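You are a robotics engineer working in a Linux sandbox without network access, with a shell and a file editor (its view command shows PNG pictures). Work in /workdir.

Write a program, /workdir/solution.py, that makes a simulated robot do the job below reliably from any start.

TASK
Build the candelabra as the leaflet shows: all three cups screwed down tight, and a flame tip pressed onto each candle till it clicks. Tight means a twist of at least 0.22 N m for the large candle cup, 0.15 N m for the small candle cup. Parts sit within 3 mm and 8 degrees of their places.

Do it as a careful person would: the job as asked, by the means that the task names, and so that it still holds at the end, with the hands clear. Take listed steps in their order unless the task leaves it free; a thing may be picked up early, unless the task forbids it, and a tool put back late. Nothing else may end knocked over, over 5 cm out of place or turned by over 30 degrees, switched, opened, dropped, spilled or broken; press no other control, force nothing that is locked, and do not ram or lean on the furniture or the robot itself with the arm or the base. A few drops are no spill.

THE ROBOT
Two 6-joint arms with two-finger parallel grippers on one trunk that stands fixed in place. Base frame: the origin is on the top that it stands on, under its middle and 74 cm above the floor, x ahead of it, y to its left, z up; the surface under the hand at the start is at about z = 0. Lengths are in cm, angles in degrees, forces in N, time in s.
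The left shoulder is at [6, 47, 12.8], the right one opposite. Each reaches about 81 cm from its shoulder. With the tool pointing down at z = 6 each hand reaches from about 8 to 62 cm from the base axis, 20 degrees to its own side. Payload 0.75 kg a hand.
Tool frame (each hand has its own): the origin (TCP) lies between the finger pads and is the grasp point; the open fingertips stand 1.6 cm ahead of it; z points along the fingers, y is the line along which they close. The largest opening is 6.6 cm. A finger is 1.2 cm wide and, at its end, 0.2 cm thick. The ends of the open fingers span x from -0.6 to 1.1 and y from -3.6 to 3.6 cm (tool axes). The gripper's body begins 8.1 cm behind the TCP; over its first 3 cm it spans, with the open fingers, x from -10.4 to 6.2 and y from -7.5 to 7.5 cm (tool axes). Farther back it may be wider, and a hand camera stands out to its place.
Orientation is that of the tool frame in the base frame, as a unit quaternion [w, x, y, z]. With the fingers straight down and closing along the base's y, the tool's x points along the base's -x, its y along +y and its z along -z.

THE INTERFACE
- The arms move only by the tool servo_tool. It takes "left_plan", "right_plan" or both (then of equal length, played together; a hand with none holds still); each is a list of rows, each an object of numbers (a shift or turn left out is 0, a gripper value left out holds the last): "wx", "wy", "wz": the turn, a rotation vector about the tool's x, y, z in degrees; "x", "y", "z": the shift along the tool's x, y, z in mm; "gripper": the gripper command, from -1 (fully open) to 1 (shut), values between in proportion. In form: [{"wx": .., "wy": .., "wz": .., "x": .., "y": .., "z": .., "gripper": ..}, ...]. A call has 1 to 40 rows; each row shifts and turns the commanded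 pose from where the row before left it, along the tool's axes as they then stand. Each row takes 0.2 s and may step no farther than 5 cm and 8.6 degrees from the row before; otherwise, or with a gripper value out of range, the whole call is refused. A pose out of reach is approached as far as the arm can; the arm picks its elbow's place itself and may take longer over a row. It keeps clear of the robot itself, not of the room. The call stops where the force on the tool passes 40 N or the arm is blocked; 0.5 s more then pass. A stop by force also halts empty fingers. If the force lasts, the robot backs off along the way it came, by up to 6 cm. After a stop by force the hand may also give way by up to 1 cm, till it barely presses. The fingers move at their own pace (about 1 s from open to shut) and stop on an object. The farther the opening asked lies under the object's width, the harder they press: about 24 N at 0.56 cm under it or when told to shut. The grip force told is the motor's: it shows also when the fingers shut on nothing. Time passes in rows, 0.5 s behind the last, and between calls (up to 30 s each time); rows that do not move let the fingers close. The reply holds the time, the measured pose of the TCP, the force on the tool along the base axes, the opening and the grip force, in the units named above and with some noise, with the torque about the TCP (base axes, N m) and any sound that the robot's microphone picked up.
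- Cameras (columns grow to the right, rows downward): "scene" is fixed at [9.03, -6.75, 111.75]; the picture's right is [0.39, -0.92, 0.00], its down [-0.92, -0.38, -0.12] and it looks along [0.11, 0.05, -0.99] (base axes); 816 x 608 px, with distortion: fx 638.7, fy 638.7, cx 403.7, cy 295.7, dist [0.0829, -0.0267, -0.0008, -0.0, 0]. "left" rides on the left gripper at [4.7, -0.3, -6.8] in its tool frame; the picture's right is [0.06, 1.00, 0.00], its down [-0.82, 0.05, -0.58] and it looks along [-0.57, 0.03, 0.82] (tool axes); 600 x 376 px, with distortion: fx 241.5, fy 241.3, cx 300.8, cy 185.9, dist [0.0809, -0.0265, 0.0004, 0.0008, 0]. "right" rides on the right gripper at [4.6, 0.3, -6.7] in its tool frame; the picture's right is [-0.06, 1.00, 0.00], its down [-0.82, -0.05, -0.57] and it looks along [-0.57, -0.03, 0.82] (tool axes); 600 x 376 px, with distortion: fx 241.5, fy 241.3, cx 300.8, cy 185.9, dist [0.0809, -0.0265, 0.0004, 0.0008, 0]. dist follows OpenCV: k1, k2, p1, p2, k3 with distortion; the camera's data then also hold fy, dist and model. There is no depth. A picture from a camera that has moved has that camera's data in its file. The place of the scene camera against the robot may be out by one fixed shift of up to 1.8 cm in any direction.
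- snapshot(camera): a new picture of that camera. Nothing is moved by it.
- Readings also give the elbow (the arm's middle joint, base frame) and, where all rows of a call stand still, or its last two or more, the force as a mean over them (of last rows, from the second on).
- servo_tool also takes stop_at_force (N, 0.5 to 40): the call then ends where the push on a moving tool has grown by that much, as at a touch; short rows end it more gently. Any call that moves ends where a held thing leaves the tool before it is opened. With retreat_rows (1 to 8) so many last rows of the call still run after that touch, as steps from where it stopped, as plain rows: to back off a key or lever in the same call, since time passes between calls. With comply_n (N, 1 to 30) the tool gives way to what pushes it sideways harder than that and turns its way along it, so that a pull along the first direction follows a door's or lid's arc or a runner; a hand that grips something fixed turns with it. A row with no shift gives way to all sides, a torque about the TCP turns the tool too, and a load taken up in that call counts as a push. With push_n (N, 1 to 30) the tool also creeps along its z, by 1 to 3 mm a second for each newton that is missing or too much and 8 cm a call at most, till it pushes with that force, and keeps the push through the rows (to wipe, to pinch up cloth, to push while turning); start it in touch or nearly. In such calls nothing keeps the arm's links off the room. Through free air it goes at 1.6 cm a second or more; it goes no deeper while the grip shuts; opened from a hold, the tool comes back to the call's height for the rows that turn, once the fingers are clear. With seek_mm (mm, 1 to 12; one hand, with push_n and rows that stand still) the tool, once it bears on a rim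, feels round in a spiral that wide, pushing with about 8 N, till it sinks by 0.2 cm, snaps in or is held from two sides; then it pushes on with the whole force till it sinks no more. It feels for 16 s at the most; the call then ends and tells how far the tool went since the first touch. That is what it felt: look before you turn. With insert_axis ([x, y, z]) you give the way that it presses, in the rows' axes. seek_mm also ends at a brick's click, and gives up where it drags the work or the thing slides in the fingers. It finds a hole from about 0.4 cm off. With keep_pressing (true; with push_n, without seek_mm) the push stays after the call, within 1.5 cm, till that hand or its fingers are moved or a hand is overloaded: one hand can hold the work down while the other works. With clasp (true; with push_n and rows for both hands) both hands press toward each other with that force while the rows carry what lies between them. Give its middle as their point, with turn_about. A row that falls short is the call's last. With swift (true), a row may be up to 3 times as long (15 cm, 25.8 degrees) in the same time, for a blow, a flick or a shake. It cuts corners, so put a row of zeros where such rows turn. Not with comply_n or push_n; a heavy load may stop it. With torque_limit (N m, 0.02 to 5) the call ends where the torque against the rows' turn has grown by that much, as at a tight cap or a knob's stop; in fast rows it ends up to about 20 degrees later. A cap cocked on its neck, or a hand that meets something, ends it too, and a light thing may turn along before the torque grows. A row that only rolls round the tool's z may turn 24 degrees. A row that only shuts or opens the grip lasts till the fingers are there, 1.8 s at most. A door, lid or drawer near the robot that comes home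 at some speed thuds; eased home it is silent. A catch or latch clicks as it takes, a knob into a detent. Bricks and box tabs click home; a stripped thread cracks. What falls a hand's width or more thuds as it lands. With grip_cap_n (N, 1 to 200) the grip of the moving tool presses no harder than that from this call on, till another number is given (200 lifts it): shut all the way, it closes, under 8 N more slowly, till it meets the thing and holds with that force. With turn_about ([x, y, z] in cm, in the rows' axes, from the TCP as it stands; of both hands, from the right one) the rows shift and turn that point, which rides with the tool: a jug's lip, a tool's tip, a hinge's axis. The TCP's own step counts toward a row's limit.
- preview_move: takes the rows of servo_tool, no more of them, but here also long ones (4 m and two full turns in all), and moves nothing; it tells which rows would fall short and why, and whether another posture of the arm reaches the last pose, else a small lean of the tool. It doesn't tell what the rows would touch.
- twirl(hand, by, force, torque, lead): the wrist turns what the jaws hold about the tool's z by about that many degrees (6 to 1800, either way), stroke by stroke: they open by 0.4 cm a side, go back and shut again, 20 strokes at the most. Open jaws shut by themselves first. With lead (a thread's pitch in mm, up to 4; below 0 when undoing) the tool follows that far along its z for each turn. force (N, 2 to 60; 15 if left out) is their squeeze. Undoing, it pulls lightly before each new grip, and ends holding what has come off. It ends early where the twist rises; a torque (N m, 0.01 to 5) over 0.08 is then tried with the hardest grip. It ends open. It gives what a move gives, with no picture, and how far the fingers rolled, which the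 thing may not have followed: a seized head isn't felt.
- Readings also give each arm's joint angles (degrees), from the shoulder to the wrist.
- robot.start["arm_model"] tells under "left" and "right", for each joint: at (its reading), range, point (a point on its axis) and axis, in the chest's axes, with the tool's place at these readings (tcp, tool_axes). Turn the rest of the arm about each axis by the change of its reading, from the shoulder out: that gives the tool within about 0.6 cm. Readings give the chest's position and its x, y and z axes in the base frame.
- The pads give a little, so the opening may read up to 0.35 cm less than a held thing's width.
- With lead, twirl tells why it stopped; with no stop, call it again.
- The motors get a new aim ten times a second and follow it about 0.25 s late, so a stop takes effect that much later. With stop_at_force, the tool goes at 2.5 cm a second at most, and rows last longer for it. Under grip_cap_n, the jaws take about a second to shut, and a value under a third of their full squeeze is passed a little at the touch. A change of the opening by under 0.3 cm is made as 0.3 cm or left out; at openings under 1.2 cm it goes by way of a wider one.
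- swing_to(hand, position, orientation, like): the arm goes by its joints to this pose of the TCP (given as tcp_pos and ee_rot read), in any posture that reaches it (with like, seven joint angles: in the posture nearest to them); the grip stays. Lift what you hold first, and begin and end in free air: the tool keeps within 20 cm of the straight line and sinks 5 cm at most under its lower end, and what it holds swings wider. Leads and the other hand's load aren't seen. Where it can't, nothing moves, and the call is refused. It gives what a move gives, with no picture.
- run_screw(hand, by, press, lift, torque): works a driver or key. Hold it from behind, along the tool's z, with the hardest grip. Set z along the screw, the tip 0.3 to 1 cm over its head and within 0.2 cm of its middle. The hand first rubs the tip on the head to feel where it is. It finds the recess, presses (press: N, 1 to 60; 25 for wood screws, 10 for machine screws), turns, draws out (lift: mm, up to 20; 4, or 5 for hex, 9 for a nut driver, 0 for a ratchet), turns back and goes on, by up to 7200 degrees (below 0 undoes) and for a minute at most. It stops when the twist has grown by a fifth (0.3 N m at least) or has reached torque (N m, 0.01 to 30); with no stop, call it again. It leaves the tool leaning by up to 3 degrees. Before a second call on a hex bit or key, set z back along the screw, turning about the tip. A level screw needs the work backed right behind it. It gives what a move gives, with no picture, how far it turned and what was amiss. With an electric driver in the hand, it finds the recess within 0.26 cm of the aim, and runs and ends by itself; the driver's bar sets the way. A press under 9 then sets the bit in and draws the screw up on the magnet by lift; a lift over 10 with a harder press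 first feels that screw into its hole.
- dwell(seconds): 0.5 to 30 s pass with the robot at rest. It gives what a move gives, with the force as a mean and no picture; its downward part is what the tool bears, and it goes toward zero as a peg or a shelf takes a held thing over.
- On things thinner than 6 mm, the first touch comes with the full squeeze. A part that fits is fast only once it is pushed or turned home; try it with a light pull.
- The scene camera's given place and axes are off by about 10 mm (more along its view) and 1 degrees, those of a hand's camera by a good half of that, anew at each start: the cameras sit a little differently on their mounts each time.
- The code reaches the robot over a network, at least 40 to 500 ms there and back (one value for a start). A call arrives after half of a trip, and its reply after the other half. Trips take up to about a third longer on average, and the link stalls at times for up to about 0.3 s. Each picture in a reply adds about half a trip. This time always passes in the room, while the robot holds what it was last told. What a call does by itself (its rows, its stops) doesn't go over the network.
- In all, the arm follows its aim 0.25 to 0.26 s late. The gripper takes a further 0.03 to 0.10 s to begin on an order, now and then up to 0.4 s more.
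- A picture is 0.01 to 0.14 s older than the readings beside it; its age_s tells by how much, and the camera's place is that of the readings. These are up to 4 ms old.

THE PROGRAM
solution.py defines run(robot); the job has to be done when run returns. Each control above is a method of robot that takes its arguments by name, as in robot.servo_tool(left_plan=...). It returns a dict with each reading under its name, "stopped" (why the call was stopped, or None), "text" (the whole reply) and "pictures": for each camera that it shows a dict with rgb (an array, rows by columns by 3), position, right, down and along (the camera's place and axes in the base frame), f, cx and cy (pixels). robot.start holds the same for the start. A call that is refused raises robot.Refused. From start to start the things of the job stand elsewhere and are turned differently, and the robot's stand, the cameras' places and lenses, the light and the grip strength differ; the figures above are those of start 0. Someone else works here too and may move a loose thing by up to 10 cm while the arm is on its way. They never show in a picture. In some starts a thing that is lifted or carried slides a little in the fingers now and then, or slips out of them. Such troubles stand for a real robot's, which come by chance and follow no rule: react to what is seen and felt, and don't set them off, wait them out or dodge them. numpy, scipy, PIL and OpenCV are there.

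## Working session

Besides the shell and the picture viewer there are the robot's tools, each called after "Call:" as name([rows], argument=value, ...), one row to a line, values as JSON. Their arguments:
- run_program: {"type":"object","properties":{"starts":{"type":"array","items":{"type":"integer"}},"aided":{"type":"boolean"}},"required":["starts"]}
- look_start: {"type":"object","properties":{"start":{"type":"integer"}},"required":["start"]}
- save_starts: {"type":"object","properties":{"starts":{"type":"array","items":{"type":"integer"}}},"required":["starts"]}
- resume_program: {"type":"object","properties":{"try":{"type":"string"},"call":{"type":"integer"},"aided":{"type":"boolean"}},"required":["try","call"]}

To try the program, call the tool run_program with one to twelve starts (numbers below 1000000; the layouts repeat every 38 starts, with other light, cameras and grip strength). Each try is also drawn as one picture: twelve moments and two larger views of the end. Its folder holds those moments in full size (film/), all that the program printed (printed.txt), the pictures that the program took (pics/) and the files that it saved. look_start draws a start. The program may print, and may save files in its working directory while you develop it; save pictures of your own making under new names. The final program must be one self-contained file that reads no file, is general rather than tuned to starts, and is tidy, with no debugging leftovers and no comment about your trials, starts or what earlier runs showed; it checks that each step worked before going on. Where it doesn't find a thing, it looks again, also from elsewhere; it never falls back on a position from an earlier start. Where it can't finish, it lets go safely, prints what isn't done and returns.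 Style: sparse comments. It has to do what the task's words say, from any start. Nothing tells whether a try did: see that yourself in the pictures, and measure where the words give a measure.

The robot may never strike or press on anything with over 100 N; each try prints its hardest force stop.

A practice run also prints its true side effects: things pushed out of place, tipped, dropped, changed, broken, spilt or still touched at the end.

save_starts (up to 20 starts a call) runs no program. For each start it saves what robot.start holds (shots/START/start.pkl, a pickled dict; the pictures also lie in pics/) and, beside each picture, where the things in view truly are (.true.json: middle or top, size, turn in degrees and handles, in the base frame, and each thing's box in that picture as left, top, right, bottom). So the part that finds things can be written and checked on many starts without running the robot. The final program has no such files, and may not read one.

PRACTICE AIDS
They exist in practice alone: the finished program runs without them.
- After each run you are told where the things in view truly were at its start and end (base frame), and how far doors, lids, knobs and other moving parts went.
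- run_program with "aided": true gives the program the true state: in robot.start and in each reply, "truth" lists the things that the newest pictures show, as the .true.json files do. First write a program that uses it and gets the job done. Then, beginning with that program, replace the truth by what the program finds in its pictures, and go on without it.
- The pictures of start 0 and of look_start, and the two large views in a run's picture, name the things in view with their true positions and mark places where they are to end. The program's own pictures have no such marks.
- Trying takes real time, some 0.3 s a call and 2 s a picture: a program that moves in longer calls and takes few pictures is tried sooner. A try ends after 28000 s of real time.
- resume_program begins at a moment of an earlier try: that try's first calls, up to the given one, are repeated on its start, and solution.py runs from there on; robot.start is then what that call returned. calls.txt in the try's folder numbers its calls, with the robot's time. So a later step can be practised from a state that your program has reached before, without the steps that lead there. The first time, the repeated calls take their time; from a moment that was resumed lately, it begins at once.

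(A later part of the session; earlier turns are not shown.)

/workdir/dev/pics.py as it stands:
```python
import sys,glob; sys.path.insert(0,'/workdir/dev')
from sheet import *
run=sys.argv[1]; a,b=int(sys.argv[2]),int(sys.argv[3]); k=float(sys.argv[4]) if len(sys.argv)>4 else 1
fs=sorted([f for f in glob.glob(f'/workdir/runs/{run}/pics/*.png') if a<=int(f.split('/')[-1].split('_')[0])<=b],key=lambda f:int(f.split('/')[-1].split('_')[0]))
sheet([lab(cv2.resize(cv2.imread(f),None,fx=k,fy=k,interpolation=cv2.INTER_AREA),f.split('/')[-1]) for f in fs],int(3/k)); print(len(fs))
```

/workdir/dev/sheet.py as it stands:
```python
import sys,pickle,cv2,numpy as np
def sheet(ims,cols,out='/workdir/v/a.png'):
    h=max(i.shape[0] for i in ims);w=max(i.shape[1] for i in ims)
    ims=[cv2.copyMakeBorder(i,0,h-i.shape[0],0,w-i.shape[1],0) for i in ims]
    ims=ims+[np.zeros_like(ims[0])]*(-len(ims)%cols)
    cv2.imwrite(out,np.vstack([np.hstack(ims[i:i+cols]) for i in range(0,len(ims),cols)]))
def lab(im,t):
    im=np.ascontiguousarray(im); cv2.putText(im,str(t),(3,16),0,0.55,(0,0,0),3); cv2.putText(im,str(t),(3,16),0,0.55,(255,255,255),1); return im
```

View /workdir/v/a.png

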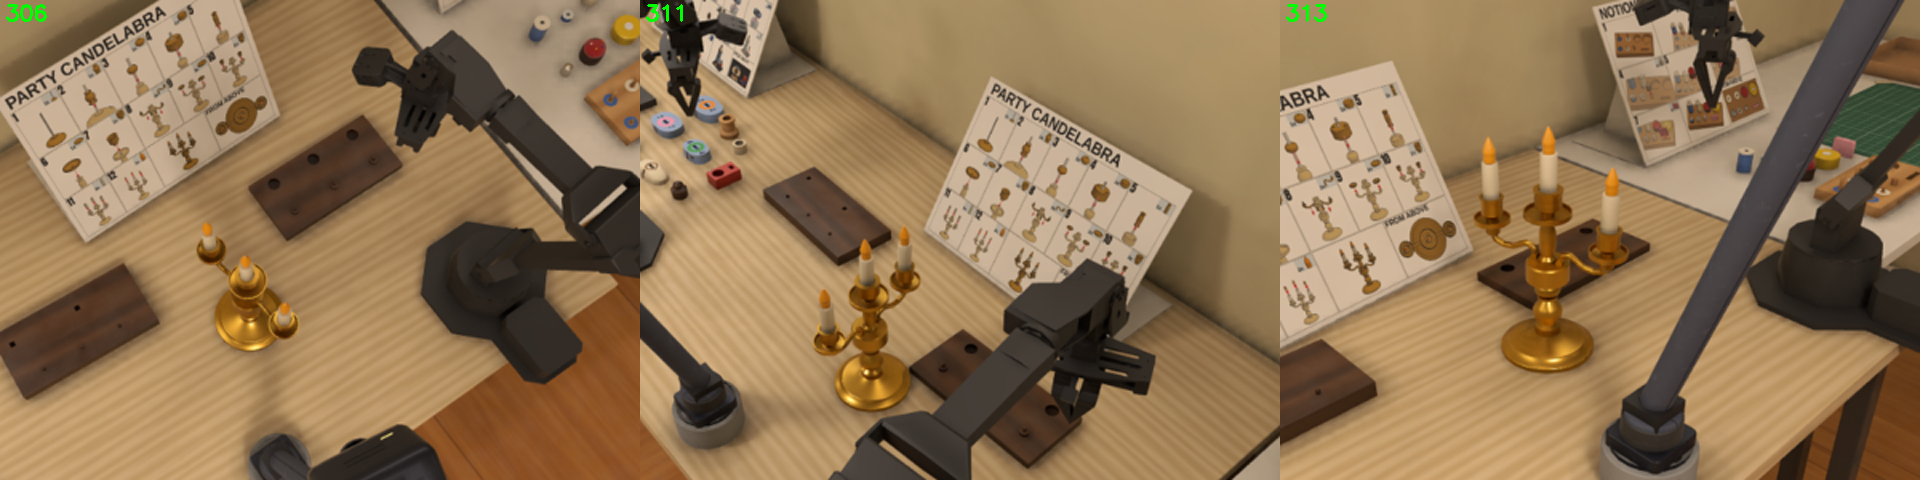

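```bash
cd /workdir; python3 - <<'EOF'
import glob,os
for n in (314,311):
    fs=sorted(glob.glob(f'runs/057_start{n}/pics/*.png'),key=lambda f:int(os.path.basename(f).split('_')[0]))
    print(n,len(fs),' '.join(os.path.basename(f).replace('_left.png','l').replace('_right.png','r') for f in fs))
EOF
```

```text
314 291 000_scene.png 000l 000r 006l 009l 012l 014l 017l 019l 022l 024l 027l 029l 032l 037r 039r 042r 044r 047r 049r 052r 054r 057r 059r 062r 067r 071r 087r 091r 107r 112r 117r 132r 137r 149r 154r 158r 173r 177r 180r 183r 240r 244r 248r 266r 269r 271r 274r 278r 293r 296r 299r 303r 346r 349l 352l 367l 370l 372l 375l 433l 438l 442l 447l 461l 464l 467l 472l 508l 511r 514r 529r 532r 535r 537r 562r 566r 570r 585r 589r 603r 607r 611r 625r 637r 639r 642r 715r 717r 722l 726l 740l 744l 745r 749l 750r 760l 762r 773l 774r 782l 783r 802r 806l 807r 818l 819r 829l 830r 836l 837r 856r 861l 862r 870l 871r 876l 877r 887r 890l 891r 901l 902r 913l 914r 919l 920r 945l 960l 964l 966l 968l 970l 974l 988l 994l 995r 998l 999r 1010l 1011r 1014l 1015r 1025l 1026r 1043r 1046l 1047r 1057l 1058r 1061l 1062r 1072l 1073r 1092r 1094l 1095r 1106l 1107r 1111l 1112r 1122r 1125l 1126r 1136l 1137r 1148l 1149r 1159l 1160r 1181l 1195l 1198r 1200r 1202r 1206l 1210l 1225l 1228l 1242l 1248r 1252r 1266r 1272r 1273l 1277r 1278l 1289r 1290l 1295r 1296l 1309r 1312l 1316l 1330l 1334l 1349l 1354r 1358r 1372r 1377r 1378l 1384r 1385l 1396r 1397l 1410r 1413r 1416r 1430r 1441r 1443r 1446r 1473r 1476r 1479r 1494r 1505r 1507r 1510r 1540r 1542r 1546r 1560r 1572r 1575r 1578r 1648r 1650r 1653r 1657r 1671r 1682r 1685r 1687r 1758r 1760r 1763r 1767r 1781r 1784r 1789r 1792r 1818r 1822r 1824r 1826r 1828r 1830r 1834r 1849r 1852r 1855r 1858r 1884r 1887r 1891r 1905r 1908r 1911r 1914r 1941r 1946l 1950l 1964l 1975l 1978l 1983l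 2009l 2012l 2016l 2030l 2043l 2045l 2048l 2078l 2080l 2084l 2098l 2104l 2118l 2122l 2124l 2126l 2132r 2136r 2150r 2162r 2165r 2168r 2195r
311 211 000_scene.png 000l 000r 006l 009l 011l 014l 016l 019l 021l 024l 026l 029l 031l 036r 038r 041r 043r 046r 048r 051r 053r 056r 058r 061r 066r 070r 086r 089r 104r 111l 115l 131l 133l 148l 152l 156l 171l 176l 181l 194l 199r 201r 203r 206r 210r 225r 227r 242r 248l 252l 267l 272l 275l 278l 337l 341r 346r 360r 362r 366r 369r 410r 413r 417r 431r 434r 438r 441r 483r 487r 490r 494r 509r 512r 515r 520r 554r 557r 561r 575r 578r 582r 586r 611r 615l 619l 633l 635l 649l 654r 658r 672r 684r 687r 691r 776r 779r 783l 787l 801l 804l 819l 823r 827r 841r 847r 848l 853r 854l 864r 865l 870r 871l 875r 876l 899r 902l 906l 920l 924l 925r 932l 933r 941l 942r 947l 948r 966l 969l 972r 974r 976r 978r 980r 983r 998r 1009r 1012r 1015r 1043r 1046r 1049r 1063r 1073r 1078r 1083r 1114r 1116r 1120r 1134r 1144r 1146r 1150r 1224r 1227r 1232l 1236l 1250l 1253l 1265l 1269r 1273r 1287r 1299r 1302r 1305r 1405r 1408r 1410r 1414r 1428r 1432r 1435r 1439r 1466r 1469r 1473r 1487r 1490r 1493r 1496r 1522r 1525r 1529r 1543r 1546r 1549r 1553r 1579r 1584l 1588l 1603l 1614l 1617l 1622l 1651l 1654l 1658l 1672l 1684l 1686l 1689l 1716l 1718l 1722l 1736l 1746l 1749l 1752l 1779l
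```

```bash
cd /workdir && python3 dev/pics.py 057_start314 722 920 0.6
```

```text
38
```

View /workdir/v/a.png

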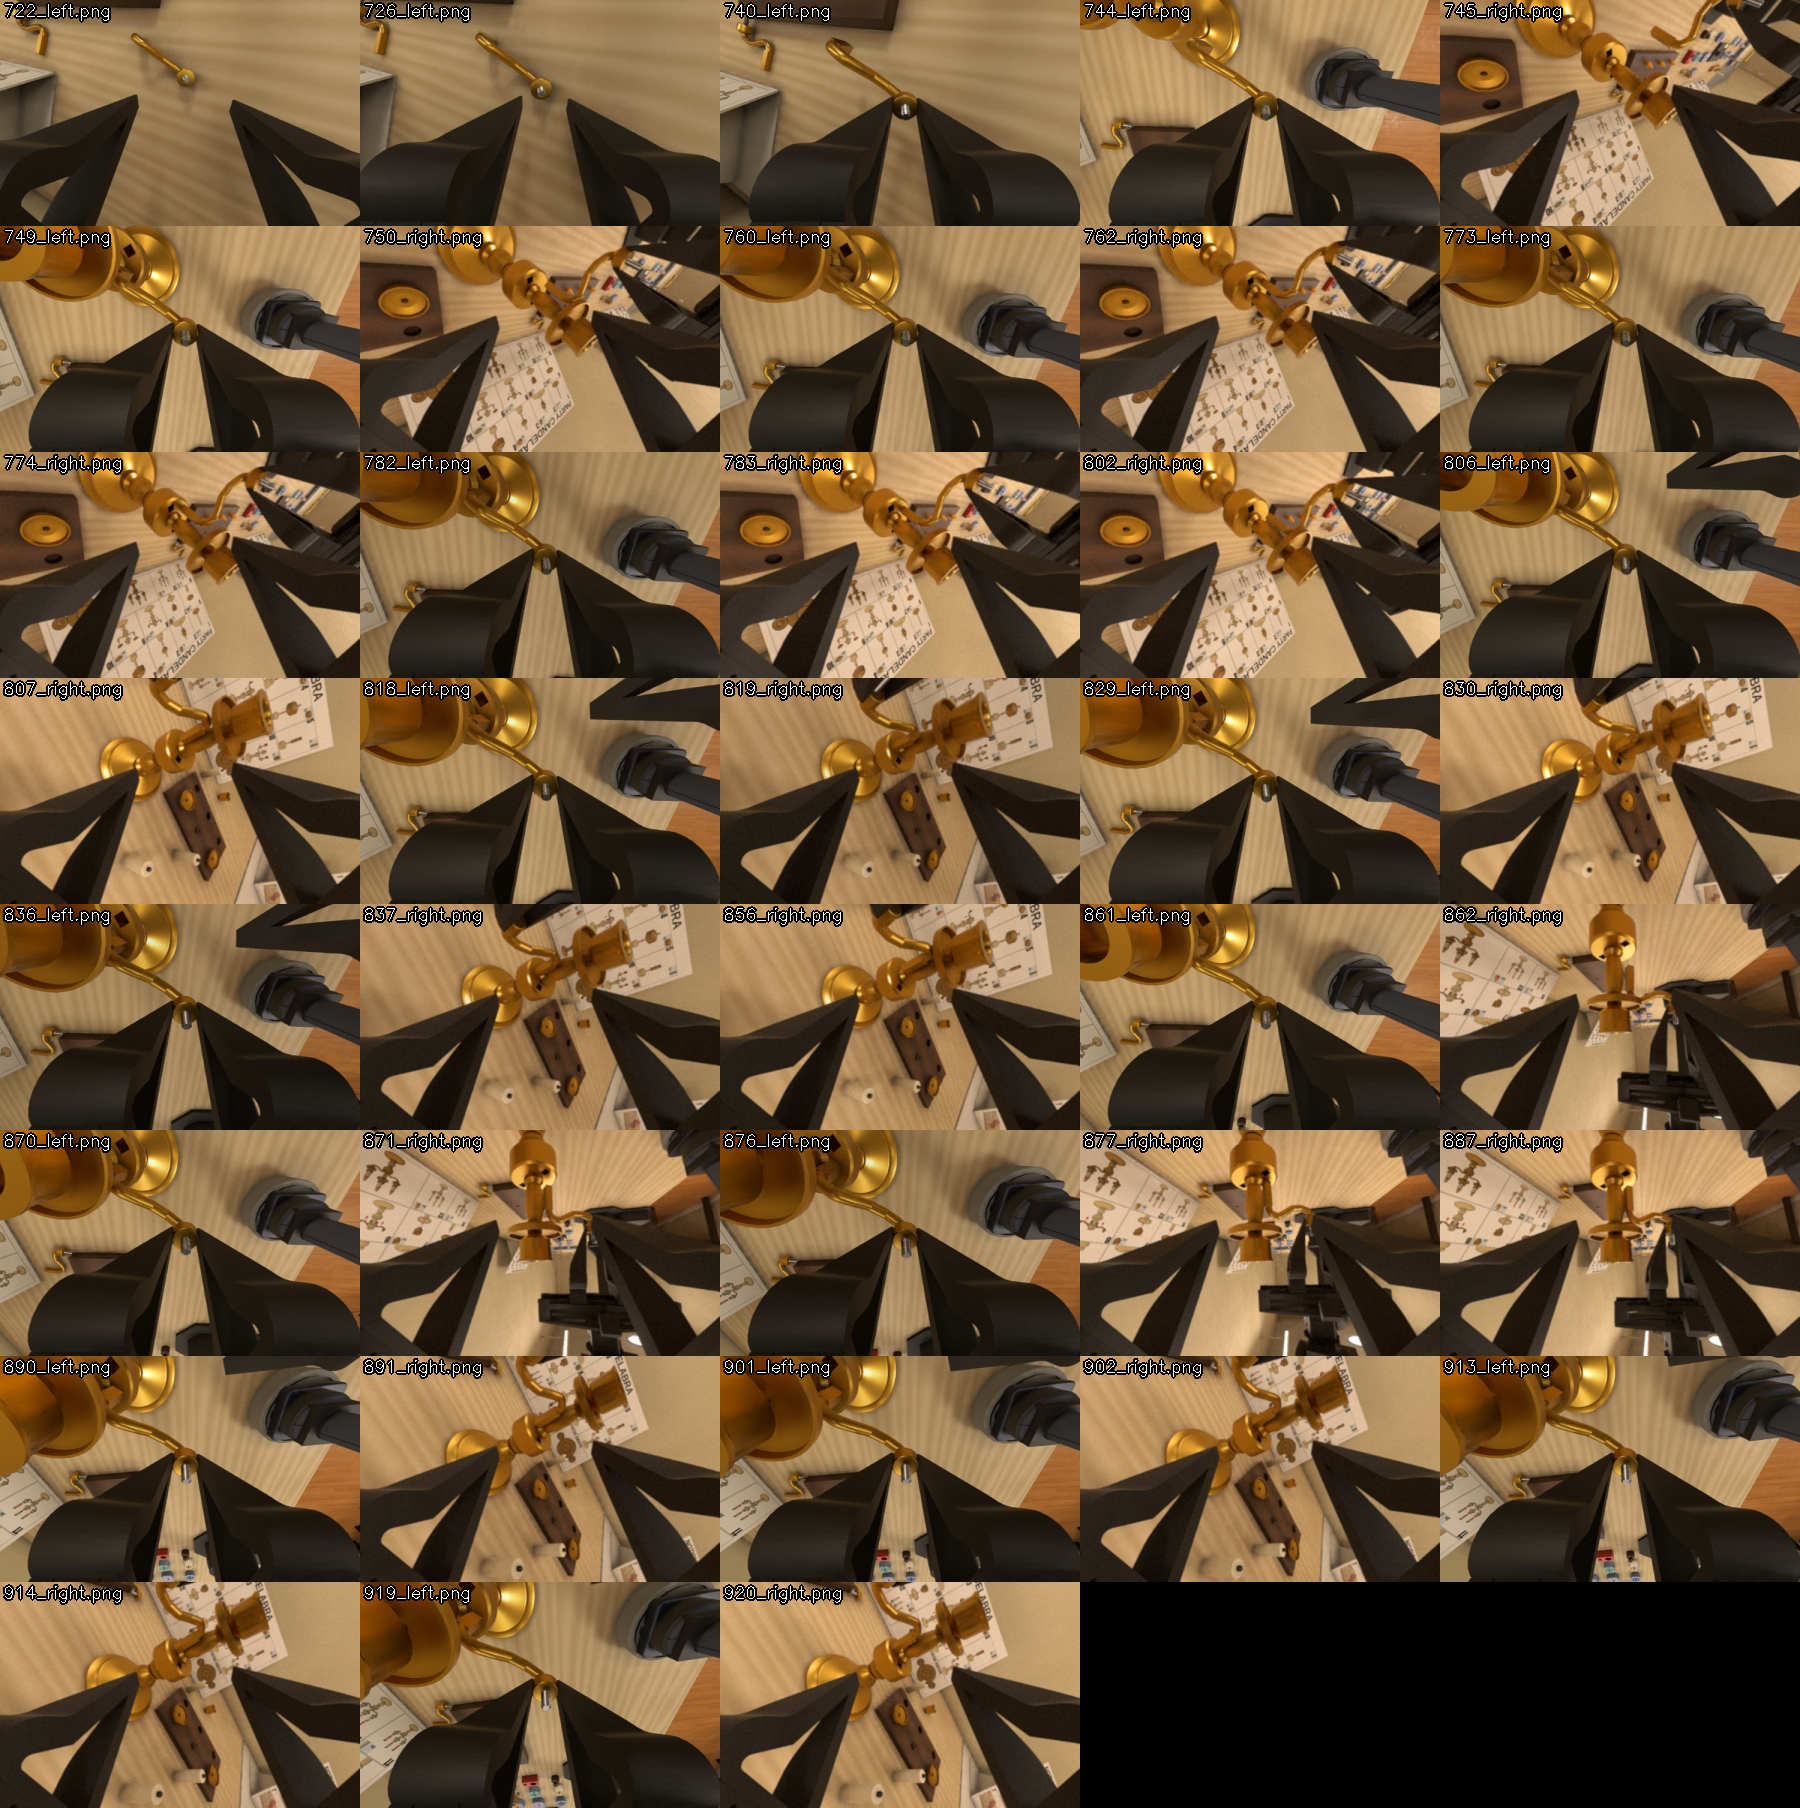

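```bash
cd /workdir && cat > dev/sel.py <<'EOF'
import sys,glob; sys.path.insert(0,'/workdir/dev')
from sheet import *
run=sys.argv[1]
fs=[glob.glob(f'/workdir/runs/{run}/pics/{int(n):03d}_*.png')[0] for n in sys.argv[2:]]
sheet([lab(cv2.imread(f),f.split('/')[-1]) for f in fs],3)
EOF
python3 dev/sel.py 057_start314 461 467 472 508 511 514 529 537 562 715 717 745; grep -n "def socket_bearing" -A28 src/g_find.py
```

```text
260:def socket_bearing(pose, sights):
261-    angles = np.array(sorted(range(-88, 90, 4), key=abs))
262-    holes = np.array([apply(pose @ turn(Z * a), corners((-SOCKET, SOCKET), (-0.2, 0.2), [2.75])) for a in angles])
263-    light = [np.log(sample(s.smooth, s.project(holes)) + 4).sum((1, 2)) for s in facing('hub', pose, sights)]
264-    return angles[np.sum(light, 0).argmin()]
265-
266-
267-def flipped(kind, T):
268-    return T @ shift(CENTRES[kind]) @ turn(X * 180) @ shift(-CENTRES[kind])
269-
270-
271-def hunches(sights, kinds, known, fallen):
272-    """Rough poses of parts that could be the unexplained things in the sights, each after its mismatch and kind."""
273-    if 'candle' in kinds:
274-        for group in grouped([spot for sight in sights for spot in wick_spots(sight, known)], 1.5):
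275-            yield 0, 'candle', shift(group[0].place * [1, 1, 0])
276-        for spot, *_ in grouped([spot for sight in sights for spot in pale_spots(sight, known)] if fallen else [], 2):
277-            for lean in (90, -90):
278-                yield 0, 'candle', shift(spot.place - 0.5 * Z) @ turn(Z * spot.heading) @ turn(Y * lean) @ shift(-3.1 * Z)
279-    kinds = sorted(set(kinds) & set(SKINS))
280-    for group in grouped([spot for sight in sights for spot in brass_spots(sight, known)] if kinds else [], 3.2):
281-        options = []
282-        for kind in kinds:
283-            poses = sorted(guesses(kind, group[:4], False), key=first)[:3]
284-            if fallen and kind != 'arm':
285-                poses += sorted(guesses(kind, group[:4], True), key=first)[:2]
286-                poses += [(miss, flipped(kind, T)) for miss, T in poses if kind != 'bead']
287-            options.append([(miss, kind, T) for miss, T in poses])
288-        yield from itertools.chain(*sorted(options, key=lambda poses: min(map(first, poses)))[:5])
```

View /workdir/v/a.png

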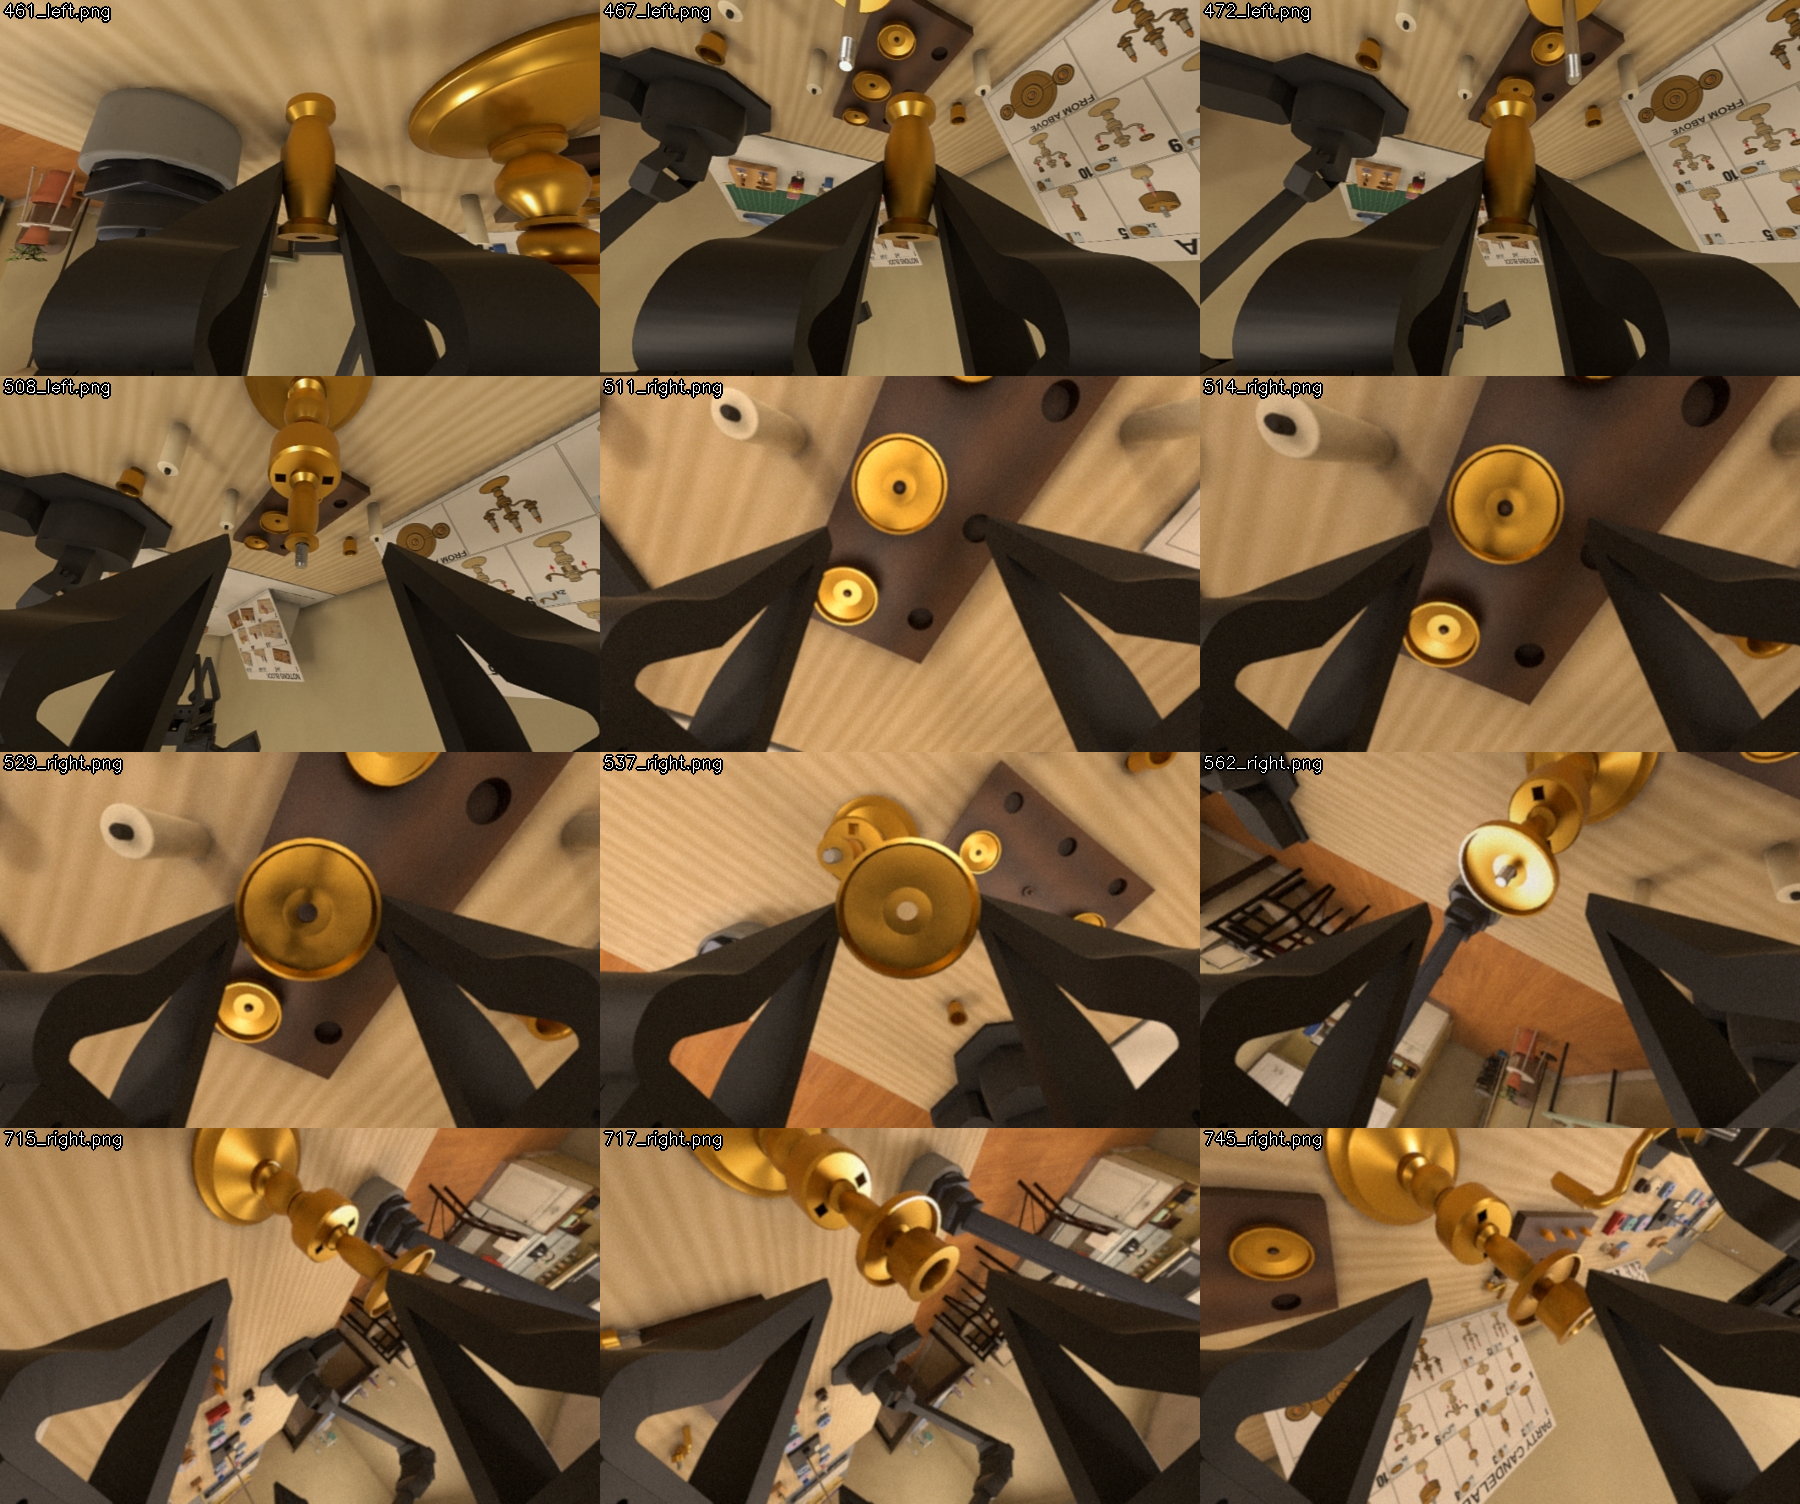

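```bash
cd /workdir && cat src/d_vision.py; sed -n 240,266p src/g_find.py; cat runs/057_start314/pics/715_right.json
```

```text
# ---------------------------------------------------------------- fitting shapes to pictures

FINE = 4


class Var:
    """An uncertain link in a chain of poses: its value, and the spread about where it began."""

    def __init__(self, T=np.eye(4), shift_spread=0.0, turn_spread=0.0):
        self.T = self.prior = T
        self.spread = np.r_[np.ones(3) * shift_spread, np.ones(3) * turn_spread]


@contextlib.contextmanager
def spreads(links, factor):
    """Lets these links be that much looser for a while."""
    before = [var.spread for var in links]
    for var in links:
        var.spread = var.spread * factor
    try:
        yield
    finally:
        for var, spread in zip(links, before):
            var.spread = spread


def resolve(chain):
    T, links = np.eye(4), []
    for link in chain:
        T = T @ (link.T if isinstance(link, Var) else link)
        if isinstance(link, Var) and link.spread.any():
            links.append((link, T))
    return T, links


class Body:
    """Shapes, each at its offset, at the end of a chain of poses. With a margin it only hides others.

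    Its edges are not sought farther than reach pixels from where they are expected.
    """

    def __init__(self, shapes, chain, margin=None, reach=99):
        self.shapes, self.chain, self.margin, self.reach = shapes, chain, margin, reach

    @property
    def pose(self):
        return resolve(self.chain)[0]


class Sight:
    """A picture, the chain that leads to its camera, and the bodies to look for in it."""

    def __init__(self, picture, chain, bodies=()):
        self.chain, self.bodies, self.rgb = chain, list(bodies), picture['rgb']
        self.focal = np.array([picture['f'], picture.get('fy', picture['f'])])
        self.centre = np.array([picture['cx'], picture['cy']])
        self.lens = np.array(picture.get('dist', np.zeros(5)), float)
        self.size = np.array(self.rgb.shape[1::-1])
        self.smooth = cv2.GaussianBlur(self.rgb.astype(np.float32), (0, 0), 0.6)

    @property
    def pose(self):
        return resolve(self.chain)[0]

    def project(self, points, camera=None):
        Q = apply(inv(self.pose if camera is None else camera), points)
        x, y = np.moveaxis(Q[..., :2] / np.maximum(Q[..., 2:], 1e-3), -1, 0)
        r2 = np.minimum(x * x + y * y, 2.6)
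        k1, k2, p1, p2, k3 = self.lens
        k = 1 + r2 * (k1 + r2 * (k2 + r2 * k3))
        return np.stack([x * k + 2 * p1 * x * y + p2 * (r2 + 2 * x * x),
                         y * k + p1 * (r2 + 2 * y * y) + 2 * p2 * x * y], -1) * self.focal + self.centre

    def rays(self, pixels):
        pixels = np.asarray(pixels, float)
        K = np.array([[self.focal[0], 0, self.centre[0]], [0, self.focal[1], self.centre[1]], Z])
        flat = cv2.undistortPointsIter(pixels.reshape(-1, 1, 2), K, self.lens, None, None, (3, 20, 1e-7))
        return unit(np.insert(flat.reshape(pixels.shape), 2, 1, -1)) @ self.pose[:3, :3].T

    def on_plane(self, pixels, height):
        eye, rays = self.pose[:3, 3], self.rays(pixels)
        return eye + rays * (height - eye[2]) / np.minimum(rays[..., 2:], -0.02)

    def inside(self, pixels, border=3):
        return ((pixels > border) & (pixels < self.size - 1 - border)).all(-1)

    def sees(self, points):
        camera = self.pose
        seen = self.inside(self.project(points, camera)) & (unit(points - camera[:3, 3]) @ camera[:3, 2] > 0.4)
        seen[seen] = ~self.hidden(points[seen], [body for body in self.bodies if body.margin is not None])
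        return seen

    def showing(self, bodies):
        view = copy.copy(self)
        view.bodies = self.bodies + list(bodies)
        return view

    def hidden(self, points, bodies):
        eye = self.pose[:3, 3]
        out = np.zeros(len(points), bool)
        for body in bodies:
            T = body.pose
            for shape, offset in body.shapes:
                back = inv(T @ offset)
                extra = () if body.margin is None or not isinstance(shape, Hull) else (body.margin,)
                out[~out] = shape.hides(apply(back, points[~out]), apply(back, eye), *extra)
        return out

    def outline(self, body, others=None, spacing=2.5):
        """The body's edges that can be seen, in its own frame, each followed by its tone."""
        T, camera = body.pose, self.pose
        rows = []
        for shape, offset in body.shapes:
            eye = apply(inv(T @ offset), camera[:3, 3])
            E = shape.edges(eye, spacing * norm(eye - shape.cloud.mean(0)) / self.focal[0])
            rows.append(np.column_stack([apply(offset, E[:, :3]), E[:, 3:6] @ offset[:3, :3].T,
                                         E[:, 6:9] @ offset[:3, :3].T, E[:, 9], np.tile(shape.tone, (len(E), 1))]))
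        E = np.vstack(rows)
        P = apply(T, E[:, :3])
        keep = self.inside(self.project(P, camera)) & ((P - camera[:3, 3]) @ camera[:3, 2] > 1)
        keep[keep] = ~self.hidden(P[keep], self.bodies if others is None else [body, *others])
        return E[keep]

    def trace(self, T, E):
        """Places, pixels, outward normals in the picture, and pixels gained per cm, of edges at pose T."""
        P = apply(T, E[:, :3])
        pixels = self.project(P[:, None] + np.vstack([np.zeros(3), np.eye(3) * 0.01]))
        slope = (pixels[:, 1:] - pixels[:, :1]) * 100
        tangent, outward = (np.einsum('ni,nij->nj', E[:, k:k + 3] @ T[:3, :3].T, slope) for k in (3, 6))
        normal = unit(tangent[:, ::-1] * [1, -1])
        normal *= np.where((normal * outward).sum(1) < 0, -1, 1)[:, None]
        return P, pixels[:, 0], normal, np.einsum('nij,nj->ni', slope, normal)

    def scan(self, body, moves, count):
        """Those shifts of a body, out of a grid of them, at which most of its edges meet edges in the picture."""
        P, _, normal, _ = self.trace(body.pose, self.outline(body, spacing=4))
        pixels = self.project(P + moves.reshape(-1, 1, 3))
        contrast = norm(sample(self.smooth, pixels + normal) - sample(self.smooth, pixels - normal), axis=2)
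        support = np.minimum(contrast, 20).mean(1).reshape(moves.shape[:-1])
        peaks = support == ndimage.maximum_filter(support, 5)
        return moves[peaks][np.argsort(-support[peaks])[:count]]

    def measure(self, pixels, normal, reach, tones):
        """Offset to the nearest clear edge along each normal, and how far to trust it.

        A wide search takes only edges with the right tone on their inner side.
        """
        t = np.arange(-reach - 1, reach + 1.01, 0.5)
        colour = sample(self.smooth, pixels[:, None] + normal[:, None] * t[:, None], cv2.INTER_CUBIC)
        step, t = norm((colour[:, 2:] - colour[:, :-2]) * [0.7, 0.8, 1.3], axis=2), t[1:-1]
        if reach > FINE:
            level = np.einsum('ntc,nc->nt', np.log(colour.clip(0) + 8), tones)
            step = np.where(tones.any(1, keepdims=True), (level[:, :-2] - level[:, 2:]).clip(0), step / 2)
        peak = np.zeros_like(step)
        peak[:, 1:-1] = (step[:, 1:-1] >= step[:, 2:]) & (step[:, 1:-1] > step[:, :-2])
        i = np.arange(len(step))
        j = (peak * np.minimum(step, 30) * np.exp(-(t / reach) ** 2)).argmax(1).clip(1, len(t) - 2)
        a, b, c = step[i, j - 1], step[i, j], step[i, j + 1]
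        offset = t[j] + 0.25 * (a - c) / np.minimum(a - 2 * b + c, -1e-6) * peak[i, j]
        return offset, ((b - 3) / 10).clip(0, 1) * peak[i, j]


def sample(image, pixels, mode=cv2.INTER_LINEAR):
    pixels = pixels.astype(np.float32)
    return cv2.remap(image, pixels[..., 0], pixels[..., 1], mode, borderMode=cv2.BORDER_REPLICATE)


class Fit:
    """Moves every free link until the bodies' edges lie on the edges in the sights."""

    def __init__(self, sights, reaches=(6, 4, 3, 2, 1.5, 1.5)):
        self.pairs = [(s, b) for s in sights for b in s.bodies if b.margin is None]
        self.columns = {}
        for sight, body in self.pairs:
            for var, _ in resolve(sight.chain)[1] + resolve(body.chain)[1]:
                self.columns.setdefault(var, 6 * len(self.columns))
        self.size = 6 * len(self.columns)
        spread = np.concatenate([var.spread for var in self.columns])
        self.stiffness = np.maximum(spread, 1e-5) ** -2.0
        for k, reach in enumerate(reaches):
            if k % 3 == 0:
                self.edges = [s.outline(b) for s, b in self.pairs]
            self.improve(reach)

    def lever(self, chain, points, gains):
        J = np.zeros((len(points), self.size))
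        for var, T in resolve(chain)[1]:
            k = self.columns.get(var)
            if k is not None:
                J[:, k:k + 3] += gains @ T[:3, :3]
                J[:, k + 3:k + 6] += np.radians(np.cross(points - T[:3, 3], gains) @ T[:3, :3])
        return J

    def improve(self, widest):
        blocks = []
        for (sight, body), E in zip(self.pairs, self.edges):
            if len(E):
                P, pixels, normal, gains = sight.trace(body.pose, E)
                reach = min(widest, body.reach)
                offset, trust = sight.measure(pixels, normal, reach, E[:, 10:])
                worth = np.maximum(E[:, 9], 0.4 * (reach <= FINE))
                J = self.lever(body.chain, P, gains) - self.lever(sight.chain, P, gains)
                used = np.flatnonzero(J.any(0))
                blocks.append((sight, body, J[:, used], used, offset, trust * worth, worth))
        pull = -np.concatenate([twist(inv(var.prior) @ var.T) for var in self.columns]) * self.stiffness
        step = np.zeros(self.size)
        for k in range(4):
            H, g = np.diag(self.stiffness), pull.copy()
            for _, body, J, used, offset, trust, _ in blocks:
                reach = min(widest, body.reach)
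                weight = trust / (1 + ((offset - J @ step[used]) / (0.3 * reach)) ** 2) ** (1 if k else 0.5)
                weight = weight / (0.6 * reach) ** 2
                H[np.ix_(used, used)] += J.T @ (J * weight[:, None])
                g[used] += J.T @ (weight * offset)
            step = np.linalg.solve(H, g)
        for var, k in self.columns.items():
            var.T = var.T @ motion(step[k:k + 6])
        self.information = H
        self.hits = [(s, b, (trust * (abs(offset - J @ step[used]) < 0.7)).sum(), most.sum())
                     for s, b, J, used, offset, trust, most in blocks]

    def score(self, *bodies):
        """The share of the expected edges that were found."""
        rows = [(h, n) for _, body, h, n in self.hits if body in bodies or not bodies]
        return sum(h for h, _ in rows) / (sum(n for _, n in rows) + 5)

    def doubt(self, chain, other, point):
        """Standard deviations along x, y and z of a point on one chain against another chain."""
        P = np.tile(point, (3, 1))
        J = self.lever(chain, P, np.eye(3)) - self.lever(other, P, np.eye(3))
        return np.sqrt(np.diag(J @ np.linalg.solve(self.information, J.T)))


def facing(kind, pose, sights):
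    mark = apply(pose, MARKS[kind][0][0])
    return [sight for sight in sights if unit(sight.pose[:3, 3] - mark) @ pose[:3, 2] > 0.35 * (kind == 'hub')]


def marked(kind, pose, sights):
    """Whether a part's dark marks show where this pose has them; None if no sight can tell."""
    if kind == 'hub':
        pose = pose @ turn(Z * socket_bearing(pose, sights))
    marks, plain = (apply(pose, points) for points in MARKS[kind])
    contrasts = []
    for sight in facing(kind, pose, sights):
        if sight.sees(marks).all():
            light, dark = (np.log(sample(sight.smooth, sight.project(P)[None])[..., 1] + 4) for P in (plain, marks))
            contrasts.append(np.median(light) - dark.mean())
    return max(contrasts) > (0.4 if kind == 'hub' else 0.2) if contrasts else None


def socket_bearing(pose, sights):
    angles = np.array(sorted(range(-88, 90, 4), key=abs))
    holes = np.array([apply(pose @ turn(Z * a), corners((-SOCKET, SOCKET), (-0.2, 0.2), [2.75])) for a in angles])
    light = [np.log(sample(s.smooth, s.project(holes)) + 4).sum((1, 2)) for s in facing('hub', pose, sights)]
    return angles[np.sum(light, 0).argmin()]


{"position": [37.1, -15.98, 23.09], "right": [-0.7619, -0.2228, 0.6081], "down": [0.3645, 0.6287, 0.687], "along": [-0.5354, 0.7451, -0.3978], "f": 241.5, "cx": 300.8, "cy": 185.9, "fy": 241.3, "dist": [0.0809, -0.0265, 0.0004, 0.0008, 0], "model": "radial", "age_s": 0.043}
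```

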